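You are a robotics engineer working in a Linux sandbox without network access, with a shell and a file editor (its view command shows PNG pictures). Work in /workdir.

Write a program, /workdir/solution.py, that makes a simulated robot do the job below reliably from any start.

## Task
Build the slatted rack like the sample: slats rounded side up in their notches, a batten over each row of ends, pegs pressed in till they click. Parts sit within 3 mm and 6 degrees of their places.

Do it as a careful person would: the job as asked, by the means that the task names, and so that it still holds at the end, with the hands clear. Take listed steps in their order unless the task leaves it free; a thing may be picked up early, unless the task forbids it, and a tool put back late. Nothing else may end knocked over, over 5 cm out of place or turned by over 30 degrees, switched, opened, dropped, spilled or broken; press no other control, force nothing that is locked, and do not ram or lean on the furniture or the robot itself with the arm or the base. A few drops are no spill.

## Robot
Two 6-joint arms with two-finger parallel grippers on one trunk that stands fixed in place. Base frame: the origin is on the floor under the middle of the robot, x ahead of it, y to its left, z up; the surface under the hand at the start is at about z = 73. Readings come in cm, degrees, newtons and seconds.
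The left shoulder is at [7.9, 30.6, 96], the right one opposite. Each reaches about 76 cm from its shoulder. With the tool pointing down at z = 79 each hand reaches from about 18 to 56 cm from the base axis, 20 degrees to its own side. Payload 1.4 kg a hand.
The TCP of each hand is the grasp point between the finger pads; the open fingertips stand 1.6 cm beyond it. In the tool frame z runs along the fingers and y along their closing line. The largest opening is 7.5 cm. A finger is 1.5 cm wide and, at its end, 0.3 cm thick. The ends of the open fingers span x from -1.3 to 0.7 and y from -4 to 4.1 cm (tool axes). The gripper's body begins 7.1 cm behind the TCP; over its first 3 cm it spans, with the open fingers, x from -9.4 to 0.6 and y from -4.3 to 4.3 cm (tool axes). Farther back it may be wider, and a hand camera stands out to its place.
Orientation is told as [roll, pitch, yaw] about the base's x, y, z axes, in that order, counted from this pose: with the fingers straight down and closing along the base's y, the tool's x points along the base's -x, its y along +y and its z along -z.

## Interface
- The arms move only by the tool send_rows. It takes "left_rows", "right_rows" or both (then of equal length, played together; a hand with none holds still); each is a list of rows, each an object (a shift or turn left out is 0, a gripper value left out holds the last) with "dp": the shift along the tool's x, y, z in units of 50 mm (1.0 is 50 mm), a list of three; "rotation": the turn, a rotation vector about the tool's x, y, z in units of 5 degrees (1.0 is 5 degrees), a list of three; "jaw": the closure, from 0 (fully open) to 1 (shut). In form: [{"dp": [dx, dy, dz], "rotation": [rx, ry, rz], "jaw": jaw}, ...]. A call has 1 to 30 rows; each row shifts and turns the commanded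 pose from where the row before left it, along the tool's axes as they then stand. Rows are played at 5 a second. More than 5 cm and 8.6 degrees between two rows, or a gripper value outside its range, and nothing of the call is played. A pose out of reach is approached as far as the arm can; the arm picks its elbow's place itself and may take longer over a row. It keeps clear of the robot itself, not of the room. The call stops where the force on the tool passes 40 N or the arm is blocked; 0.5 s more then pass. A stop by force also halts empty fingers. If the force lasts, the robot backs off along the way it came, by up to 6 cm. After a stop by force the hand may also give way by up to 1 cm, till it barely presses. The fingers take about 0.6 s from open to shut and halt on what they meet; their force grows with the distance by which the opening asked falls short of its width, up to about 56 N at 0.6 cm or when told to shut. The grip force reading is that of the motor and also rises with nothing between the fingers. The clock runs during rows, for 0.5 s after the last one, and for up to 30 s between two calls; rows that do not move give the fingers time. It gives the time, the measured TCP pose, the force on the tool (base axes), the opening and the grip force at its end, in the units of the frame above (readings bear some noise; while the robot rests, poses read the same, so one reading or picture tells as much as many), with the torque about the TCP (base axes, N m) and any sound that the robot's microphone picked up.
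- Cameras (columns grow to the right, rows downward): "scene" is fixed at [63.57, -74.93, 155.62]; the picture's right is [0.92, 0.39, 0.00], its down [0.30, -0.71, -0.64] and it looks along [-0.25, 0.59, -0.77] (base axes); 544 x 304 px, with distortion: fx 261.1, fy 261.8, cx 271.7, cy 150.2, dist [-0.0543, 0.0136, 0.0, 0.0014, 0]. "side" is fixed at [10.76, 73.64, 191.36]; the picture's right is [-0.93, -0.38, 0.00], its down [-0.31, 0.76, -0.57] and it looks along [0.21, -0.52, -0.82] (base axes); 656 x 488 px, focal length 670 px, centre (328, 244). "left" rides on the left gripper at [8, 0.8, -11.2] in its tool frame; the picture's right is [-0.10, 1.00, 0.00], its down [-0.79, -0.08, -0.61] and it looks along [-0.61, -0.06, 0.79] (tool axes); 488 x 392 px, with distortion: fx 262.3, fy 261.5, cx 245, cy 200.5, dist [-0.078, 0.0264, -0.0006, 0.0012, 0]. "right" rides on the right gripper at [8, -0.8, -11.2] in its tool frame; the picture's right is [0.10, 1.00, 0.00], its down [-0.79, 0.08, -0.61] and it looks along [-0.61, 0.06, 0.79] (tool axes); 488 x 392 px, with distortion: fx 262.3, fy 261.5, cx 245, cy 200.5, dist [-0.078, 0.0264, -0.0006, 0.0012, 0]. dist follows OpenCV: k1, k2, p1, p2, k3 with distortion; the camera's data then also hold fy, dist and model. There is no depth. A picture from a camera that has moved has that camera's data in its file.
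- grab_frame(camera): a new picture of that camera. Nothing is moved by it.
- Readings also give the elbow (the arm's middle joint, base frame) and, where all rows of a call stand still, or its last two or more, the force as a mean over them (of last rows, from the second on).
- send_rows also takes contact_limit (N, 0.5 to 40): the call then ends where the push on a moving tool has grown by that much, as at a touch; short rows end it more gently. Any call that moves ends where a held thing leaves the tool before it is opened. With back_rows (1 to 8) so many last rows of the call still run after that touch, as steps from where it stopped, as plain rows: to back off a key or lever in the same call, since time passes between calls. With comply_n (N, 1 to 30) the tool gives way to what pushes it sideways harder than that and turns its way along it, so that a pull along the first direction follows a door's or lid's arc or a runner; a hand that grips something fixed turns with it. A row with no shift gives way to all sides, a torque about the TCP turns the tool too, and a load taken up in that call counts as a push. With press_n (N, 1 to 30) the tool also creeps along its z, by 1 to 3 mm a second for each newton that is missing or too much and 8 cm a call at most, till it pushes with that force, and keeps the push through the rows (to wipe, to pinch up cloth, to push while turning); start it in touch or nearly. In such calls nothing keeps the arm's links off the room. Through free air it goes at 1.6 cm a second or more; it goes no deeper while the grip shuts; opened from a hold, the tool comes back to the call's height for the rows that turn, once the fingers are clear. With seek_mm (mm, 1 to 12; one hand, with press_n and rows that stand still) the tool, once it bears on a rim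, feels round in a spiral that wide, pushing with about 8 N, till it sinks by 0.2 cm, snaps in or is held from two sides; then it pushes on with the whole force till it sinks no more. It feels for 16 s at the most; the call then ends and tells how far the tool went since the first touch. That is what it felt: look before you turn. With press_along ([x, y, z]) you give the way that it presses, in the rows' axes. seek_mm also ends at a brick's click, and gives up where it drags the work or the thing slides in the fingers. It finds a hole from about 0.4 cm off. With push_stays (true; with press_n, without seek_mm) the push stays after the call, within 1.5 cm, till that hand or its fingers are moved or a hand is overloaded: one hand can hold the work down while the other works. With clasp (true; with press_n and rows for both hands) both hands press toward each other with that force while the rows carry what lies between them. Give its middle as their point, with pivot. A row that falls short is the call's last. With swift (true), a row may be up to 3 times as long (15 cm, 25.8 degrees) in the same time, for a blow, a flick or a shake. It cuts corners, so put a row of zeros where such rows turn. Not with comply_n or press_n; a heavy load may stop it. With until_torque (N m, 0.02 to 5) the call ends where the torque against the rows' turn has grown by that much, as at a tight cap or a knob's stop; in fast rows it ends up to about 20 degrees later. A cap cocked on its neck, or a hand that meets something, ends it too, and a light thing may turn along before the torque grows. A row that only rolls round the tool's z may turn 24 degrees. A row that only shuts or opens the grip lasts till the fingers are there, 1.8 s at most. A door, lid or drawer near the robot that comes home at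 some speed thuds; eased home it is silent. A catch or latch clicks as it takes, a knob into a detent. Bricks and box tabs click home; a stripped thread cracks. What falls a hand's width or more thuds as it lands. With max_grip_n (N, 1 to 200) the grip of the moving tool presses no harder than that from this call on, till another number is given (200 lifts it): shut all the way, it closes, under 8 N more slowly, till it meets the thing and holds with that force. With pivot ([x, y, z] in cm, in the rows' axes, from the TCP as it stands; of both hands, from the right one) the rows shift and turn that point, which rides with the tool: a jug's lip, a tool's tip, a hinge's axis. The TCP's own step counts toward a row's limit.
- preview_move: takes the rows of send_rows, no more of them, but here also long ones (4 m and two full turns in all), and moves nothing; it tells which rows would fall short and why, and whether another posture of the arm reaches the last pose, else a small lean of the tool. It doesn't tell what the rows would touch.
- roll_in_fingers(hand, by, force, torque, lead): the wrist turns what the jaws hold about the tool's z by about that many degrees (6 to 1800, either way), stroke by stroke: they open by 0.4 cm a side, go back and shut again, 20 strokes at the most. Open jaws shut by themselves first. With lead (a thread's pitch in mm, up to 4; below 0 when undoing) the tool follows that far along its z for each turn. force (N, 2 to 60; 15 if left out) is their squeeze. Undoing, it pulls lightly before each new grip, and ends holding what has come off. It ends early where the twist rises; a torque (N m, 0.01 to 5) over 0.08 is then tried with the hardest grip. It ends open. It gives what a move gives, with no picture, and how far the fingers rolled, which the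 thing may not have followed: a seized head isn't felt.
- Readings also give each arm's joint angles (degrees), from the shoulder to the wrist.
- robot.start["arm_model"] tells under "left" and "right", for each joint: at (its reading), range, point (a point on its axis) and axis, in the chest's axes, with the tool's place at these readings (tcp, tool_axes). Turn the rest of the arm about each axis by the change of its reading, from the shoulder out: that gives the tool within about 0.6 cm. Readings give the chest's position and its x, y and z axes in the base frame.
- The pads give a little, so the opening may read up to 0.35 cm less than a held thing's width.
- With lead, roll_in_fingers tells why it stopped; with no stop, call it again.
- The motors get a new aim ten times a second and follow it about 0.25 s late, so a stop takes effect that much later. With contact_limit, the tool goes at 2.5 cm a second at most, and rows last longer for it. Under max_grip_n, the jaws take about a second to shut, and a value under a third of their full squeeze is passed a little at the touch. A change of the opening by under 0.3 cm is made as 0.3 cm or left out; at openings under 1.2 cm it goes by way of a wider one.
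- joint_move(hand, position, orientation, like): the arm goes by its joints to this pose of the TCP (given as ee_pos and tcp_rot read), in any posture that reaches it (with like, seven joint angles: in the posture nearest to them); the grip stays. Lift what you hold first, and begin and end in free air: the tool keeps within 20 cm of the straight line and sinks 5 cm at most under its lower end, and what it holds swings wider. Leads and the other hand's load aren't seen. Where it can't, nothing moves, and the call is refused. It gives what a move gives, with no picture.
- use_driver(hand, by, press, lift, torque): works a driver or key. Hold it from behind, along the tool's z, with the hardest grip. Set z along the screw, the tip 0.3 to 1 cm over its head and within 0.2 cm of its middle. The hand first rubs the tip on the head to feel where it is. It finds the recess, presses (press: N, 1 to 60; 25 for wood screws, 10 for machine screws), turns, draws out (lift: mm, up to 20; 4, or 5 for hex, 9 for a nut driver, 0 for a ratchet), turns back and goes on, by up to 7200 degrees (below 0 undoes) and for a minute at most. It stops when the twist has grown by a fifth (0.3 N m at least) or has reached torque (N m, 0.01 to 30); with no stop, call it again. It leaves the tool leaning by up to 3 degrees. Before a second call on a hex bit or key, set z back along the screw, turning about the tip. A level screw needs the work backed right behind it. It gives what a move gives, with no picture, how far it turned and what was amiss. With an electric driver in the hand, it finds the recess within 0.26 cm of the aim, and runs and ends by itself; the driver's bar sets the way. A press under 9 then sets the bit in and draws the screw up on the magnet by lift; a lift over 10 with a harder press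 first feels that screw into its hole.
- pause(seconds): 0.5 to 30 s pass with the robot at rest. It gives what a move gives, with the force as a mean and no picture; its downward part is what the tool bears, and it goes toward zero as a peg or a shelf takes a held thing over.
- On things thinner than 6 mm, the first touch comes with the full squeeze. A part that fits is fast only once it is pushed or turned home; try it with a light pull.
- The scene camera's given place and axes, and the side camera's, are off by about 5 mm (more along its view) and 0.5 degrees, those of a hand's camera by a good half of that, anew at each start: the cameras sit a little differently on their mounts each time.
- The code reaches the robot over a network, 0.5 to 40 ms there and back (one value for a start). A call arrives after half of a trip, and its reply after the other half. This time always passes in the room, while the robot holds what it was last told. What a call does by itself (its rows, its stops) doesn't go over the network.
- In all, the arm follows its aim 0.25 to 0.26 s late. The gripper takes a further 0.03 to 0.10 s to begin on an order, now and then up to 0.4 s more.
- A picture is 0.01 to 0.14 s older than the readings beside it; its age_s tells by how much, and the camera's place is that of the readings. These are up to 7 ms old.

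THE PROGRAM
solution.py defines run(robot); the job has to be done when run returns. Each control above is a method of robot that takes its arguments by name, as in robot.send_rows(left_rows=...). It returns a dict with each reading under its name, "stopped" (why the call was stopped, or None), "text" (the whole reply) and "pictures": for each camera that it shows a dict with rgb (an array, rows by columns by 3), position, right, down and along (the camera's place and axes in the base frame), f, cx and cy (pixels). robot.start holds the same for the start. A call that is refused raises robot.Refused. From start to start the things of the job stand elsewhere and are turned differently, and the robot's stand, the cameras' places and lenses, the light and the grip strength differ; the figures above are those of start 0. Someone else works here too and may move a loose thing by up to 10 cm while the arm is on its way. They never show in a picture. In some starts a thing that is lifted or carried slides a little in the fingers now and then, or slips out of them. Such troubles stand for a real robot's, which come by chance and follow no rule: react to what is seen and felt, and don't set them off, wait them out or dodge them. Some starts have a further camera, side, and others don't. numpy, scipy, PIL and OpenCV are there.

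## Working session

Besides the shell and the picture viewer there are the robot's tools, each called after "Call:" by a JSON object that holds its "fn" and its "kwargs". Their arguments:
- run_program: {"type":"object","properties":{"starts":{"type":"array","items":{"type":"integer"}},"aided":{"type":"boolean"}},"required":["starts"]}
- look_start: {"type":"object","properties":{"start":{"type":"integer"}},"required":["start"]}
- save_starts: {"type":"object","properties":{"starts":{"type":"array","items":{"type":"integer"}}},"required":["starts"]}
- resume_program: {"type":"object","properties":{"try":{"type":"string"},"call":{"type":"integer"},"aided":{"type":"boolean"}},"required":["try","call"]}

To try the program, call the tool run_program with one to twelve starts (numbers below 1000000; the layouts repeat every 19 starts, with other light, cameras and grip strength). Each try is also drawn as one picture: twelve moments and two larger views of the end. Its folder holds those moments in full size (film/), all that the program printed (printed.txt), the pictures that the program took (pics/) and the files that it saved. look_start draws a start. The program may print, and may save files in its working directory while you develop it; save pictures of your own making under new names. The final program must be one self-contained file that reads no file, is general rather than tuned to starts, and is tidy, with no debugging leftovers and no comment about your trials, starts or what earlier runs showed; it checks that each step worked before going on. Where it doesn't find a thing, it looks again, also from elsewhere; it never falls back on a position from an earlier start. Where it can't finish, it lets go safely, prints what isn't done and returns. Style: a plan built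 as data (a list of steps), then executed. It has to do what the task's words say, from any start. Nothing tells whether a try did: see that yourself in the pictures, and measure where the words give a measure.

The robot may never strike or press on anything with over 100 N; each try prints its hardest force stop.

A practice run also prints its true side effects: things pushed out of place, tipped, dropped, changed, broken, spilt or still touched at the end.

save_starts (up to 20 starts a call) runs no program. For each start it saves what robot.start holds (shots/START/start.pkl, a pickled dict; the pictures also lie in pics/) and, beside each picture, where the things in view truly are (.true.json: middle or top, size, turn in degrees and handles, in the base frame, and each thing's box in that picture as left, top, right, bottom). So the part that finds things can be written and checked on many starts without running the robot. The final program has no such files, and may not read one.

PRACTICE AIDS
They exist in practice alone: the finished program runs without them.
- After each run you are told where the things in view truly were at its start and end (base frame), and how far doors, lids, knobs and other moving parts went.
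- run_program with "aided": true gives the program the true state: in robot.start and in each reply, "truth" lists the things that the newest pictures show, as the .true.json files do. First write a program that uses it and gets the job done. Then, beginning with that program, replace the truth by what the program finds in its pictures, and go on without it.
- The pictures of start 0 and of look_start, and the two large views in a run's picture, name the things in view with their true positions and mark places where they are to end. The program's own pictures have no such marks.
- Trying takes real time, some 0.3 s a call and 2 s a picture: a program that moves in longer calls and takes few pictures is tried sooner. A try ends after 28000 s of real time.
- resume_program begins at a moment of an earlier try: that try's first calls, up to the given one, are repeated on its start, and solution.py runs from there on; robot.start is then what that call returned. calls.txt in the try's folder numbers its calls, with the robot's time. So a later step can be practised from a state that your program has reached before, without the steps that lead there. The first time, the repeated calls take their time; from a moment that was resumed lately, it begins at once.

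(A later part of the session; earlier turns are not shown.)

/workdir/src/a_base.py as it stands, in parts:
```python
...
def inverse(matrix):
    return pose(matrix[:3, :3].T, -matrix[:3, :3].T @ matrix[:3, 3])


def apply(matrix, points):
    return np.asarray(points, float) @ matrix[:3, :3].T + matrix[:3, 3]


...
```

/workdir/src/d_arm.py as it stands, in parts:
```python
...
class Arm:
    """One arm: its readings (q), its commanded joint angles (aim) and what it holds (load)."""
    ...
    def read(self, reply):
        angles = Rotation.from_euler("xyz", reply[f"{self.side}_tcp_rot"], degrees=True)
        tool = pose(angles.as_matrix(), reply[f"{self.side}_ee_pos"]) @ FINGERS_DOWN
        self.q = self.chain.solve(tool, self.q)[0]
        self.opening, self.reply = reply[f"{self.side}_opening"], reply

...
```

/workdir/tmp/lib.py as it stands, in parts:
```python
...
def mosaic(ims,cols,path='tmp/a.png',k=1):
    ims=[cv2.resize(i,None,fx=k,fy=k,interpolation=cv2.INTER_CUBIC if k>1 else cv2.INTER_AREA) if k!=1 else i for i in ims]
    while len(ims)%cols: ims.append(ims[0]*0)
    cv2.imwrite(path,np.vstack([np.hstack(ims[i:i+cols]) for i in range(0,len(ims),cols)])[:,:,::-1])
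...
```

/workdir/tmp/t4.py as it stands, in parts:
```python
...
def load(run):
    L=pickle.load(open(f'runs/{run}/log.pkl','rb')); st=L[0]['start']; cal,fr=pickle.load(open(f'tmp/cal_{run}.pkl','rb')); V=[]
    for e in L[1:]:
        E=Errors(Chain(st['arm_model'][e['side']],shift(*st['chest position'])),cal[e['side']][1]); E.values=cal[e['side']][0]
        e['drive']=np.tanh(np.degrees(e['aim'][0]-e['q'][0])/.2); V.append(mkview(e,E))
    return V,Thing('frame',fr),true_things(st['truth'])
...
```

```bash
cd /workdir && cat tmp/lib.py tmp/t3.py tmp/t4.py exp6.py
```

```text
import sys,pickle,glob,json,time,os
os.chdir('/workdir')
for f in sorted(glob.glob('src/[a-w]_*.py')): exec(compile(open(f).read(),f,'exec'))
np.set_printoptions(precision=2,suppress=True,linewidth=170)
def mosaic(ims,cols,path='tmp/a.png',k=1):
    ims=[cv2.resize(i,None,fx=k,fy=k,interpolation=cv2.INTER_CUBIC if k>1 else cv2.INTER_AREA) if k!=1 else i for i in ims]
    while len(ims)%cols: ims.append(ims[0]*0)
    cv2.imwrite(path,np.vstack([np.hstack(ims[i:i+cols]) for i in range(0,len(ims),cols)])[:,:,::-1])
def draw(view,things,others=(),k=2,crop=None,mask=False):
    im=cv2.resize(np.clip(view.image-4,0,255).astype(np.uint8),None,fx=k,fy=k,interpolation=cv2.INTER_CUBIC)
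    if mask:
        cs,_=cv2.findContours(cv2.resize(view.hidden,None,fx=k,fy=k,interpolation=0),cv2.RETR_LIST,cv2.CHAIN_APPROX_SIMPLE); cv2.drawContours(im,cs,-1,(0,200,255),1)
    for t in things:
        idx,steps=expected_edges(view,t,[o for o in list(others)+list(things) if o is not t])
        if not len(idx): continue
        px,ac,_=image_edges(view,t,idx); off=find_edges(view,px,ac,steps,2,t.kind=='fingertips')
        for p,o in zip(px,off):
            x,y=((p+.5)*k-.5).round().astype(int); im[max(y-(k>1),0):y+1,max(x-(k>1),0):x+1]=(0,0,255) if abs(o)<0.9 else (255,0,0)
    if crop: im=im[crop[1]*k:crop[3]*k,crop[0]*k:crop[2]*k]
    return im
def true_things(tr):
    out=[]
    for t in tr:
        n=t['name']; x,y,z=t['centre']
        if 'frame' in n: out.append(Thing('frame',shift(x,y,z-1.5)@turn('z',(t['yaw']+180)%180-90)))
        elif 'slat' in n: out.append(Thing('green slat' if 'green' in n else 'pale slat',shift(x,y,z-.6)@turn('z',(t['yaw']+180)%180-90)))
        elif 'batten' in n: out.append(Thing('batten',shift(x,y,z-.5)@turn('z',t['yaw'])))
        else: out.append(Thing('peg',shift(x,y,z)@turn('z',t['yaw'])))
    return out
exec(open('/workdir/tmp/lib.py').read())
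def whiten(H,floor):
    H=H+1e-6*np.eye(6); return np.linalg.cholesky(np.linalg.inv(np.linalg.inv(H)+np.diag(floor**2.))).T
def mkview(e,E):
    v=View(e['pic'],E.tool(e['q'],e['drive'])@E.mount()); Mi=inverse(E.mount())
    v.hidden=v.cover([apply(Mi,s) for s in finger_solids(e['reply'][e['side']+'_opening'],FINGER)+[PALM]]); return v
FL=np.r_[.03,.03,.03,np.radians([.12,.12,.12])]
def calibrate(Es,sights,tips,frame):
    sides=list(Es)
    def res(x,full=False):
        V={s:Errors.USUAL+x[16*i:16*i+16]*Errors.DOUBT for i,s in enumerate(sides)}
        F=frame@twist([*x[-4:-1],0,0,x[-1]]); r=[x[:-4],x[-2:-1]]; D=[]
        for e,C,W in sights:
            E=Es[e['side']]; v=V[e['side']]; T=E.tool(e['q'],e['drive'],v); d=untwist(inverse(C)@inverse(T@E.mount(v))@F); r.append(W@d)
            if full: D.append(np.r_[10*(apply(inverse(F)@T,(0,0,0))-apply(inverse(C)@inverse(E.mount(v)),(0,0,0))),np.degrees(d[3:])])
        for side,C,W in tips: r.append(W@untwist(inverse(Es[side].mount(V[side])@C)))
        return (V,F,np.array(D)) if full else np.concatenate(r)
    x0=np.r_[np.concatenate([(Es[s].values-Errors.USUAL)/Errors.DOUBT for s in sides]),0,0,0,0]
    s=least_squares(res,x0,loss='soft_l1',f_scale=2.5,max_nfev=8); V,F,D=res(s.x,True)
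    for k in V: Es[k].values=V[k]
    return F,D
out={}
for run in sys.argv[1:]:
    L=pickle.load(open(f'runs/{run}/log.pkl','rb')); st=L[0]['start']; TT=true_things(st['truth']); Es={}; sights=[];tips=[]; t0=time.time()
    for side in('right','left'):
        ch=Chain(st['arm_model'][side],shift(*st['chest position'])); es=[e for e in L[1:] if e['side']==side]
        for e in es: e['drive']=np.tanh(np.degrees(e['aim'][0]-e['q'][0])/.2)
        E=Es[side]=Errors(ch,inverse(ch.forward(es[0]['q']))@camera_pose(es[0]['pic']))
        for e in es[4:]:
            t=fit([View(e['pic'],E.mount())],Thing('fingertips',np.eye(4)),[],(.3,.3,.3,.4,.4,.4),14)
            if t.score>.6: tips.append((side,inverse(E.mount())@t.pose,whiten(t.certainty,FL*2)))
            else: print('tips',t.score)
        for e in es[2:4]:
            v=mkview(e,E)
            for x,y,yaw in spot([v],'frame',[],75.5,((35,72),(-25,25)),1):
                t=fit([v],Thing('frame',shift(x,y,73)@turn('z',yaw)),[],(1,1,1,3,3,3),10); print(side,'frame',x,y,yaw,round(t.score,2),t.centre)
                if t.score>.5: sights.append((e,inverse(v.pose)@t.pose,whiten(t.certainty,FL))); fr=shift(*t.centre[:2],73)@turn('z',heading(t.pose))
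        fr,D=calibrate(Es,sights,tips,fr)
        for e in es[4:]:
            v=mkview(e,E); t=fit([v],Thing('frame',fr),[],(1,1,1,3,3,3),14); print('  ',round(t.score,2),untwist(inverse(fr)@t.pose)*[1,1,1,57,57,57])
            if t.score>.5: sights.append((e,inverse(v.pose)@t.pose,whiten(t.certainty,FL))); fr,D=calibrate(Es,sights,tips,fr)
    print(run,'time',round(time.time()-t0,1),'rms',np.sqrt((D**2).mean(0)),fr[:3,3],round(heading(fr),1),TT[0].centre)
    for s in Es: print('  ',(Es[s].values*np.r_[[57.3]*6,1,1,1,[57.3]*7]))
    pickle.dump(({s:(Es[s].values,Es[s].given_mount) for s in Es},fr),open(f'tmp/cal_{run}.pkl','wb'))
exec(open('/workdir/tmp/lib.py').read())
def mkview(e,E):
    v=View(e['pic'],E.tool(e['q'],e['drive'])@E.mount()); Mi=inverse(E.mount())
    v.hidden=v.cover([apply(Mi,s) for s in finger_solids(e['reply'][e['side']+'_opening'],FINGER)+[PALM]]); return v
def load(run):
    L=pickle.load(open(f'runs/{run}/log.pkl','rb')); st=L[0]['start']; cal,fr=pickle.load(open(f'tmp/cal_{run}.pkl','rb')); V=[]
    for e in L[1:]:
        E=Errors(Chain(st['arm_model'][e['side']],shift(*st['chest position'])),cal[e['side']][1]); E.values=cal[e['side']][0]
        e['drive']=np.tanh(np.degrees(e['aim'][0]-e['q'][0])/.2); V.append(mkview(e,E))
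    return V,Thing('frame',fr),true_things(st['truth'])
if __name__=='__main__':
  res={}
  for run in sys.argv[1:]:
    V,fr,TT=load(run); S=V[:4]+V[8:12]; known=[fr]; TT=[Thing(o.kind,fr.pose@inverse(TT[0].pose)@o.pose) for o in TT]; z=fr.centre[2]; t0=time.time(); print(run)
    for kind,n in(('batten',4),('green slat',6),('pale slat',10),('peg',8)):
        for x,y,yaw in spot(S,kind,known,z+.8,((15,85),(-65,65)),n):
            g=shift(x,y,z)@turn('z',yaw)
            if kind=='peg': g=g@shift(z=.96)@turn('y',6)
            vs=sorted(S,key=lambda v:-(v.shows(apply(inverse(v.pose)@g,SHAPES[kind].corners)).mean()**3)/norm(g[:3,3]-v.pose[:3,3]))[:2]
            t=max((fit([v],Thing(kind,g),known,(1,1,.3,1,6 if kind=='peg' else 1,10),7) for v in vs),key=lambda t:t.score)
            c=apply(t.pose,(1.4,0,0)) if kind=='peg' else t.centre
            d,tt=min(((norm((o.centre-c)[:2]),o) for o in TT if o.kind==kind),key=lambda a:a[0])
            if (d>1.5 and t.score>.3) or (d<1.5 and t.score<.55): print('  ',kind,round(x,1),round(y,1),yaw,'score %.2f'%t.score,t.centre,'err %.1f'%d, 'FALSE' if d>1.5 else 'LOW')
            if t.score>.35 and d<1.5: known.append(t)
    print('  found',len(known),'time %.1f'%(time.time()-t0),np.array([t.score for t in known[1:]])); res[run]=[(t.kind,t.pose) for t in known]
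  pickle.dump(res,open('tmp/found.pkl','wb'))
class A:
    def __init__(s,robot,side):
        s.robot,s.side=robot,side; st=robot.start
        s.chain=Chain(st['arm_model'][side],pose(squared_up(np.array(st['chest axes']).T),st['chest position']))
        s.q=s.chain.home; s.take(st); s.aim=s.q.copy()
    def take(s,r):
        s.r=r; T=pose(Rotation.from_euler('xyz',r[s.side+'_tcp_rot'],degrees=True).as_matrix(),r[s.side+'_ee_pos'])@FINGERS_DOWN
        s.q=s.chain.solve(T,s.q)[0]
    def go(s,T,jaw=None):
        q,e=s.chain.solve(T,s.aim); m=min((q-s.chain.limits[0]).min(),(s.chain.limits[1]-q).min())
        if e>0.02 or m<0.04 or q[2]<0.35: print('no',s.side,T[:3,3].round(1),round(e,2),np.degrees(q).round()); return False
        n=2
        while True:
            Ts=[s.chain.forward(s.aim+(q-s.aim)*i/n) for i in range(n+1)]; D=np.array([untwist(inverse(a)@b) for a,b in zip(Ts,Ts[1:])])
            if norm(D[:,:3],axis=1).max()<4 and norm(D[:,3:],axis=1).max()<0.14: break
            n+=1
        rows=[dict(dp=list(d[:3]/5),rotation=list(np.degrees(d[3:])/5),**({} if jaw is None else dict(jaw=jaw))) for d in D]+[{'dp':[0,0,0]}]*2
        for i in range(0,len(rows),30): s.take(s.robot.send_rows(**{s.side+'_rows':rows[i:i+30]}))
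        s.aim=q; return True
    def snap(s,tag):
        note(tag,side=s.side,pic=s.robot.grab_frame(camera=s.side)['pictures'][s.side],q=s.q,aim=s.aim,reply=s.r)
def main(robot):
    note('start',start=robot.start)
    th=robot.start['truth']; f=[t for t in th if 'frame' in t['name']][0]; fx,fy,_=f['centre']
    arms=[A(robot,h) for h in('right','left')]
    for a,s in zip(arms,(-1,1)):
        T=hand_pose((28,36*s,100)); r=robot.joint_move(hand=a.side,position=list(T[:3,3]),orientation=[0,0,0]); a.take(r); a.aim=a.chain.solve(T,a.q)[0]
    for a,s in zip(arms,(-1,1)):
        for p,yaw,lean,jaw in (((26,40*s,100),10*s,0,1),((42,44*s,98),10*s,12,1),((40,14*s,98),-10*s,12,1),((26,12*s,100),-10*s,0,1)):
            if a.go(hand_pose(p,yaw,lean),jaw): a.snap('survey')
        for p,yaw,lean,jaw in (((fx-12,fy+8*s,86),0,15,0),((fx-10,fy+14*s,83),-25*s,45,0),((fx-8,fy+16*s,86),-70*s,15,0),((fx-6,fy+20*s,90),-35*s,5,0)):
            if a.go(hand_pose(p,yaw,lean),jaw): a.snap('calib')
        a.go(hand_pose((28,36*s,100)))
def run(robot):
    try: main(robot)
    finally: dump()
```

View /workdir/start0/pics/000_scene.png

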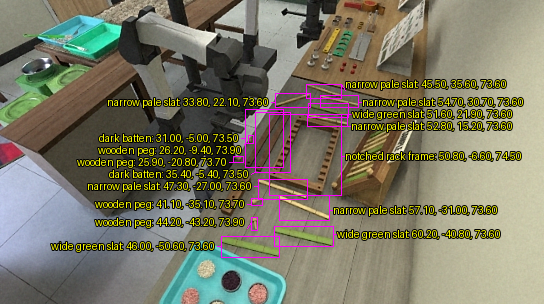

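View /workdir/start0/pics/000_side.png

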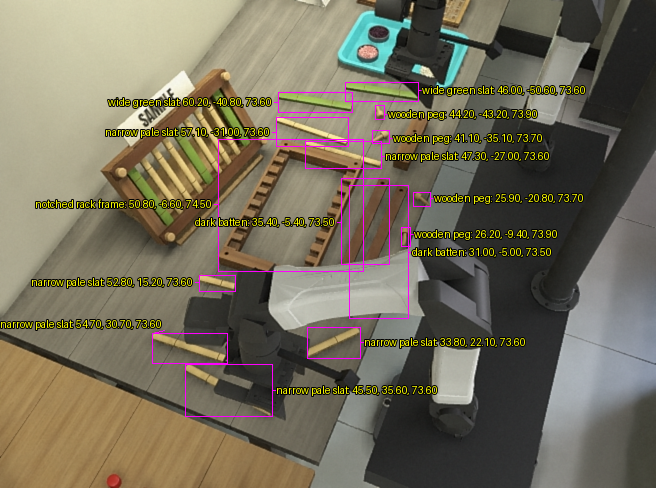

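```bash
cd /workdir && ls runs/008_start1 runs/008_start1/film runs/008_start1/pics; cat tmp/t8.py; cat shots/0/pics/*side*.true.json 2>/dev/null | head -c 3000; ls shots/0 shots/0/*
```

```text
runs/008_start1:
calls.txt
film
film.png
log.pkl
pics
printed.txt
solution.py

runs/008_start1/film:
00_0s.png
01_6s.png
02_6s.png
03_12s.png
04_19s.png
05_19s.png
06_25s.png
07_25s.png
08_32s.png
09_39s.png
10_39s.png
11_42s.png

runs/008_start1/pics:
000_left.json
000_left.png
000_right.json
000_right.png
000_scene.json
000_scene.png
000_side.json
000_side.png
004_right.json
004_right.png
007_right.json
007_right.png
009_right.json
009_right.png
011_right.json
011_right.png
014_right.json
014_right.png
016_right.json
016_right.png
018_right.json
018_right.png
021_right.json
021_right.png
024_left.json
024_left.png
027_left.json
027_left.png
029_left.json
029_left.png
031_left.json
031_left.png
034_left.json
034_left.png
036_left.json
036_left.png
038_left.json
038_left.png
041_left.json
041_left.png
exec(open('/workdir/tmp/lib.py').read())
for s in range(19):
    st=pickle.load(open(f'shots/{s}/start.pkl','rb'))
    class R: start=st
    A={h:Arm(R,h) for h in('right','left')}; th={}
    for f in glob.glob(f'shots/{s}/pics/*.true.json'):
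        for t in json.load(open(f))['things']: th[(t['name'],tuple(t['centre']))]=t
    TT=true_things(th.values()); D=shift(float(sys.argv[1]))
    for t in TT: t.pose=D@t.pose
    F=[t for t in TT if t.kind=='frame'][0].pose
    def sl(a,T):
        q=a.joints_for(T); return -9 if q is None else a.slack(q)
    out=[]
    slots={k:[i for i,p in enumerate(PATTERN) if p==k] for k in set(PATTERN)}; worst=[]
    for k,I in slots.items():
        for i,t in zip(I,sorted([t for t in TT if t.kind==k],key=lambda t:t.centre[1])):
            best=max((min(sl(a,t.pose@fl@g),sl(a,F@shift(0,NOTCH_Y[i],2.5)@g),8)-.03*abs(l-22)-.3*abs(o+4),a.side[0],o,l) for a in A.values() if a.sign*t.centre[1]>0 for fl in ([np.eye(4)] if abs(heading(t.pose))<55 else [np.eye(4),turn('z',180)]) for o in(-4,-7) for l in(12,22,32,42) for g in [hand_pose((o,0,1.6),0,l)])
            if best[0]<7.5: worst.append((i,round(best[0]),*best[1:]))
    far=[max([x for x in np.arange(8.6,-9,-1) if max(sl(a,F@shift(x,0,3)@turn('z',-90*a.sign)@hand_pose((-10.5,0,1.7),0,l)) for l in(10,20,30))>2]+[-99]) for a in A.values()]
    peg=[max(sl(a,F@hand_pose((8.6-1,16.3*a.sign,7),y,50)) for y in(-40,-20,0,20,40)) for a in A.values()]
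    push=[max(sl(a,F@hand_pose((6.2,11.7*a.sign,4.6),y,40)) for y in(-30,-15,0,15,30)) for a in A.values()]
    print(s,F[:2,3],'slats',worst,'batten',np.array(far),'peg',np.round(peg),'push',np.round(push))
{"time_s": 0.0, "things": [{"name": "notched rack frame", "centre": [50.8, -6.6, 74.5], "size": [35.2, 20.0, 3.0], "yaw": -88.0, "tilt": 0, "foot_top_z": [73.0, 76.0], "box": [218, 139, 363, 271]}, {"name": "wide green slat", "centre": [51.6, 21.9, 73.6], "size": [2.0, 18.6, 1.2], "yaw": -88.0, "tilt": 0, "foot_top_z": [73.0, 74.2]}, {"name": "narrow pale slat", "centre": [45.5, 35.6, 73.6], "size": [1.3, 18.6, 1.2], "yaw": -96.0, "tilt": 0, "foot_top_z": [73.0, 74.2], "box": [185, 364, 272, 416]}, {"name": "narrow pale slat", "centre": [33.8, 22.1, 73.6], "size": [1.3, 18.6, 1.2], "yaw": -41.0, "tilt": 0, "foot_top_z": [73.0, 74.2], "box": [307, 327, 360, 358]}, {"name": "narrow pale slat", "centre": [54.7, 30.7, 73.6], "size": [1.3, 18.6, 1.2], "yaw": -87.0, "tilt": 0, "foot_top_z": [73.0, 74.2], "box": [152, 333, 227, 363]}, {"name": "wide green slat", "centre": [60.2, -40.8, 73.6], "size": [2.0, 18.6, 1.2], "yaw": 99.0, "tilt": 0, "foot_top_z": [73.0, 74.2], "box": [278, 92, 352, 112]}, {"name": "narrow pale slat", "centre": [52.8, 15.2, 73.6], "size": [1.3, 18.6, 1.2], "yaw": -84.0, "tilt": 0, "foot_top_z": [73.0, 74.2], "box": [199, 275, 235, 291]}, {"name": "narrow pale slat", "centre": [47.3, -27.0, 73.6], "size": [1.3, 18.6, 1.2], "yaw": -89.0, "tilt": 0, "foot_top_z": [73.0, 74.2], "box": [305, 141, 381, 168]}, {"name": "narrow pale slat", "centre": [57.1, -31.0, 73.6], "size": [1.3, 18.6, 1.2], "yaw": -92.0, "tilt": 0, "foot_top_z": [73.0, 74.2], "box": [276, 117, 348, 146]}, {"name": "wide green slat", "centre": [46.0, -50.6, 73.6], "size": [2.0, 18.6, 1.2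], "yaw": 100.0, "tilt": 0, "foot_top_z": [73.0, 74.2], "box": [345, 82, 418, 101]}, {"name": "dark batten", "centre": [31.0, -5.0, 73.5], "size": [35.2, 2.4, 1.1], "yaw": -90.0, "tilt": 0, "foot_top_z": [73.0, 74.1], "box": [349, 185, 408, 318]}, {"name": "dark batten", "centre": [35.4, -5.4, 73.5], "size": [35.2, 2.4, 1.1], "yaw": -89.0, "tilt": 0, "foot_top_z": [73.0, 74.1], "box": [341, 178, 389, 264]}, {"name": "wooden peg", "centre": [44.2, -43.2, 73.9], "size": [1.8, 1.8, 4.2], "yaw": -57.0, "tilt": 89, "foot_top_z": [73.0, 74.8], "box": [375, 105, 384, 119]}, {"name": "wooden peg", "centre": [26.2, -9.4, 73.9], "size": [1.8, 1.8, 4.2], "yaw": 102.0, "tilt": 89, "foot_top_z": [73.0, 74.8], "box": [401, 227, 410, 246]}, {"name": "wooden peg", "centre": [25.9, -20.8, 73.7], "size": [1.8, 1.8, 4.2], "yaw": 167.0, "tilt": 75, "foot_top_z": [72.2, 75.1], "box": [413, 192, 430, 206]}, {"name": "wooden peg", "centre": [41.1, -35.1, 73.7], "size": [1.8, 1.8, 4.2], "yaw": 52.0, "tilt": 79, "foot_top_z": [72.5, 75.0], "box": [372, 130, 389, 143]}]}shots/0/start.pkl

shots/0:
pics
start.pkl

shots/0/pics:
000_left.json
000_left.png
000_left.true.json
000_right.json
000_right.png
000_right.true.json
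000_scene.json
000_scene.png
000_scene.true.json
000_side.json
000_side.png
000_side.true.json
```

```bash
cd /workdir && cat > tmp/t9.py <<'EOF'
exec(open('/workdir/tmp/lib.py').read())
st=pickle.load(open('shots/0/start.pkl','rb'))
class R: start=st
for h in('right','left'):
    a=Arm(R,h); print(h,apply(inverse(a.chain.tool),a.chain.points)); print(a.chain.axes, np.degrees(a.chain.limits))
for s in range(19):
    st=pickle.load(open(f'shots/{s}/start.pkl','rb')); th={}
    for f in glob.glob(f'shots/{s}/pics/*.true.json'):
        for t in json.load(open(f))['things']: th[(t['name'],tuple(t['centre']))]=t
    f=[t for t in th.values() if 'frame' in t['name']][0]
    print(s,st['chest position'],f['centre'],f['yaw'],len(th),list(st['pictures']),st['left_ee_pos'],st['right_ee_pos'])
L=pickle.load(open('runs/008_start1/log.pkl','rb')); print(L[3]['reply']['text'])
for run in ('008_start1','008_start6'):
    L=pickle.load(open(f'runs/{run}/log.pkl','rb')); p=None
    for e in L[1:9]:
        if p is not None: print(np.degrees(e['aim']-e['q']),np.sign(e['q']-p))
        p=e['q']
EOF
python tmp/t9.py
```

```text
right [[ 22.32  -2.69   7.78]
 [ 20.32  -2.46   3.69]
 [ 20.69  -2.25 -22.71]
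 [ -4.39   0.07 -24.03]
 [ -8.33   0.36 -16.63]
 [ -4.4   -0.   -13.1 ]]
[[ 0.    0.    1.  ]
 [-0.09  1.    0.  ]
 [-0.09  1.    0.  ]
 [-0.09  1.    0.  ]
 [-1.   -0.09 -0.  ]
 [ 0.    0.01 -1.  ]] [[-148.  -88.    2.  -88.    2. -118.]
 [ 173.  118.  175.   88.  178.  118.]]
left [[ 24.3   -9.07   3.31]
 [ 22.42  -8.45  -0.79]
 [ 19.57  -7.27 -27.02]
 [ -4.37   0.08 -24.03]
 [ -8.18   1.16 -16.63]
 [ -4.4    0.   -13.1 ]]
[[ 0.    0.   -1.  ]
 [-0.3   0.95  0.  ]
 [-0.3   0.95  0.  ]
 [-0.3   0.95  0.  ]
 [ 0.95  0.3  -0.  ]
 [ 0.01 -0.01  1.  ]] [[-148.  -88.    2.  -88.    2. -118.]
 [ 173.  118.  175.   88.  178.  118.]]
0 [-0.0, 0.01, 95.99] [50.8, -6.6, 74.5] -88.0 16 ['scene', 'right', 'left', 'side'] [30.29, 39.11, 95.1] [28.3, -27.34, 99.78]
1 [-0.01, 0.0, 96.0] [58.3, 1.2, 74.5] -96.0 16 ['scene', 'right', 'left', 'side'] [34.33, 49.72, 95.65] [29.57, -15.38, 98.44]
2 [-0.0, 0.01, 96.01] [51.5, 0.0, 74.5] -90.0 16 ['scene', 'right', 'left', 'side'] [32.25, 8.61, 95.7] [31.9, -23.13, 102.48]
3 [0.01, 0.01, 96.0] [52.7, -4.2, 74.5] 90.0 16 ['scene', 'right', 'left', 'side'] [27.03, 4.28, 98.88] [30.12, -25.37, 101.75]
4 [0.02, -0.02, 95.99] [56.8, -9.3, 74.5] -91.0 16 ['scene', 'right', 'left', 'side'] [30.47, 38.33, 95.24] [23.43, -60.32, 95.62]
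5 [-0.0, 0.01, 96.0] [55.1, -1.4, 74.5] -88.0 16 ['scene', 'right', 'left', 'side'] [32.01, 10.01, 95.46] [30.72, -12.81, 98.11]
6 [-0.02, 0.01, 96.0] [56.5, -5.0, 74.5] -90.0 16 ['scene', 'right', 'left', 'side'] [27.01, 4.81, 99.74] [36.1, -28.64, 95.45]
7 [0.02, 0.01, 96.01] [51.5, 2.7, 74.5] -88.0 16 ['scene', 'right', 'left', 'side'] [31.17, 11.68, 97.83] [34.71, -18.61, 95.47]
8 [0.02, -0.01, 96.0] [48.8, -10.6, 74.5] -88.0 16 ['scene', 'right', 'left', 'side'] [27.02, 2.13, 95.44] [31.94, -31.03, 95.39]
9 [-0.01, 0.01, 95.98] [53.3, -1.5, 74.5] -93.0 16 ['scene', 'right', 'left', 'side'] [26.73, 5.01, 95.55] [34.37, -24.78, 95.42]
10 [0.0, 0.01, 96.01] [46.9, 4.5, 74.5] -89.0 16 ['scene', 'right', 'left', 'side'] [29.82, 14.92, 98.27] [30.96, -12.29, 95.47]
11 [0.02, -0.01, 95.99] [56.0, 3.9, 74.5] -92.0 16 ['scene', 'right', 'left', 'side'] [33.05, 51.75, 95.5] [28.84, -16.65, 100.05]
12 [0.0, 0.0, 95.99] [56.5, 0.0, 74.5] -90.0 16 ['scene', 'right', 'left', 'side'] [32.6, 7.76, 95.53] [30.03, -14.26, 98.08]
13 [-0.01, -0.01, 96.0] [56.5, -5.0, 74.5] -90.0 16 ['scene', 'right', 'left', 'side'] [29.44, 41.33, 95.29] [30.21, -25.22, 95.39]
14 [0.0, 0.0, 96.02] [51.8, 3.8, 74.5] -91.0 16 ['scene', 'right', 'left', 'side'] [31.59, 10.47, 95.6] [29.93, -14.77, 97.64]
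15 [0.01, -0.0, 96.0] [56.8, -5.4, 74.5] -93.0 16 ['scene', 'right', 'left', 'side'] [29.4, 40.93, 95.16] [37.04, -28.35, 95.47]
16 [0.01, -0.01, 96.01] [49.0, -4.9, 74.5] -92.0 16 ['scene', 'right', 'left', 'side'] [32.63, 7.68, 95.47] [30.95, -24.3, 95.39]
17 [-0.01, 0.0, 96.0] [46.1, 8.4, 74.5] -92.0 16 ['scene', 'right', 'left', 'side'] [32.66, 21.95, 95.37] [26.69, -5.97, 95.44]
18 [-0.0, 0.01, 96.01] [52.2, 0.8, 74.5] -95.0 16 ['scene', 'right', 'left', 'side'] [30.68, 13.57, 95.46] [28.61, -17.14, 98.95]
clock: 8.2
left_ee_pos: [28.31, 36.14, 99.98]
left_tcp_rot: [0.0, -0.1, 0.0]
left_ft_force: [0.5, -0.1, 1.2]
left_mean force: [0.94, 0.75, 0.59]
left_torque: [0.02, -0.01, -0.02]
left_opening: 7.5
left_finger_force: 0.1
left_joint angles: [-12.9, 0.4, 0.0, 99.7, 79.8, 90.0, -12.9]
left_elbow: [8.1, 30.51, 122.38]
right_ee_pos: [40.1, -14.05, 97.67]
right_tcp_rot: [0.3, -11.4, 10.1]
right_ft_force: [0.5, 0.6, -0.6]
right_mean force: [1.95, 1.2, 0.84]
right_torque: [-0.01, 0.03, -0.01]
right_opening: 0.0
right_finger_force: 36.5
right_joint angles: [24.6, 22.4, 0.0, 77.6, 69.0, 92.5, 14.2]
right_elbow: [16.99, -25.0, 120.4]
right joints allow a turn about the tool's z of: [100.0, -140.0]
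chest position: [-0.01, 0.0, 96.0]
chest axes: [[1.0, 0.0, 0.0], [0.0, 1.0, 0.0], [0.0, 0.0, 1.0]]
[ 0.42  0.7  -0.64 -0.33 -0.15  0.52] [ 1.  1. -1. -1. -1.  1.]
[ 0.32 -0.63  0.13  0.01  0.52  0.39] [ 1. -1.  1. -1.  1.  1.]
[ 0.23 -0.33 -0.07  0.63 -0.45  0.43] [ 1. -1.  1.  1. -1.  1.]
[-0.31  0.22  0.44 -0.53  0.44  0.2 ] [-1.  1. -1. -1.  1.  1.]
[-0.21 -1.13  0.55 -0.2  -0.52 -0.26] [-1. -1.  1. -1. -1. -1.]
[-0.37  1.04 -0.99  0.5  -0.45 -0.47] [-1.  1. -1.  1. -1. -1.]
[-0.23  2.67 -4.04  2.07  0.41  0.44] [-1.  1. -1.  1.  1.  1.]
[ 0.23  0.32  0.66 -1.21 -0.42  0.14] [ 1.  1. -1. -1. -1.  1.]
[ 0.39 -1.3   1.09 -0.15  0.63  0.56] [ 1. -1.  1. -1.  1.  1.]
[ 0.52 -0.81  0.68  0.44 -0.27  0.62] [ 1. -1.  1.  1. -1.  1.]
[-0.09  0.49 -0.64 -0.02  0.6  -0.11] [-1.  1. -1. -1.  1. -1.]
[-0.22 -1.06  0.66 -0.36 -0.42 -0.4 ] [-1. -1.  1. -1. -1. -1.]
[-0.12  1.07 -1.19  0.79 -0.19 -0.36] [-1.  1. -1.  1. -1. -1.]
[-0.29  1.13 -1.27  0.71  0.43  0.28] [-1.  1. -1.  1.  1.  1.]
```

```bash
cd /workdir && python -c "
exec(open('tmp/lib.py').read())
ims=[cv2.imread(f)[:,:,::-1] for f in sorted(glob.glob('runs/008_start1/pics/0*_right.png'))[1:7]]
mosaic(ims,3)"
```

```text
(no output)
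```

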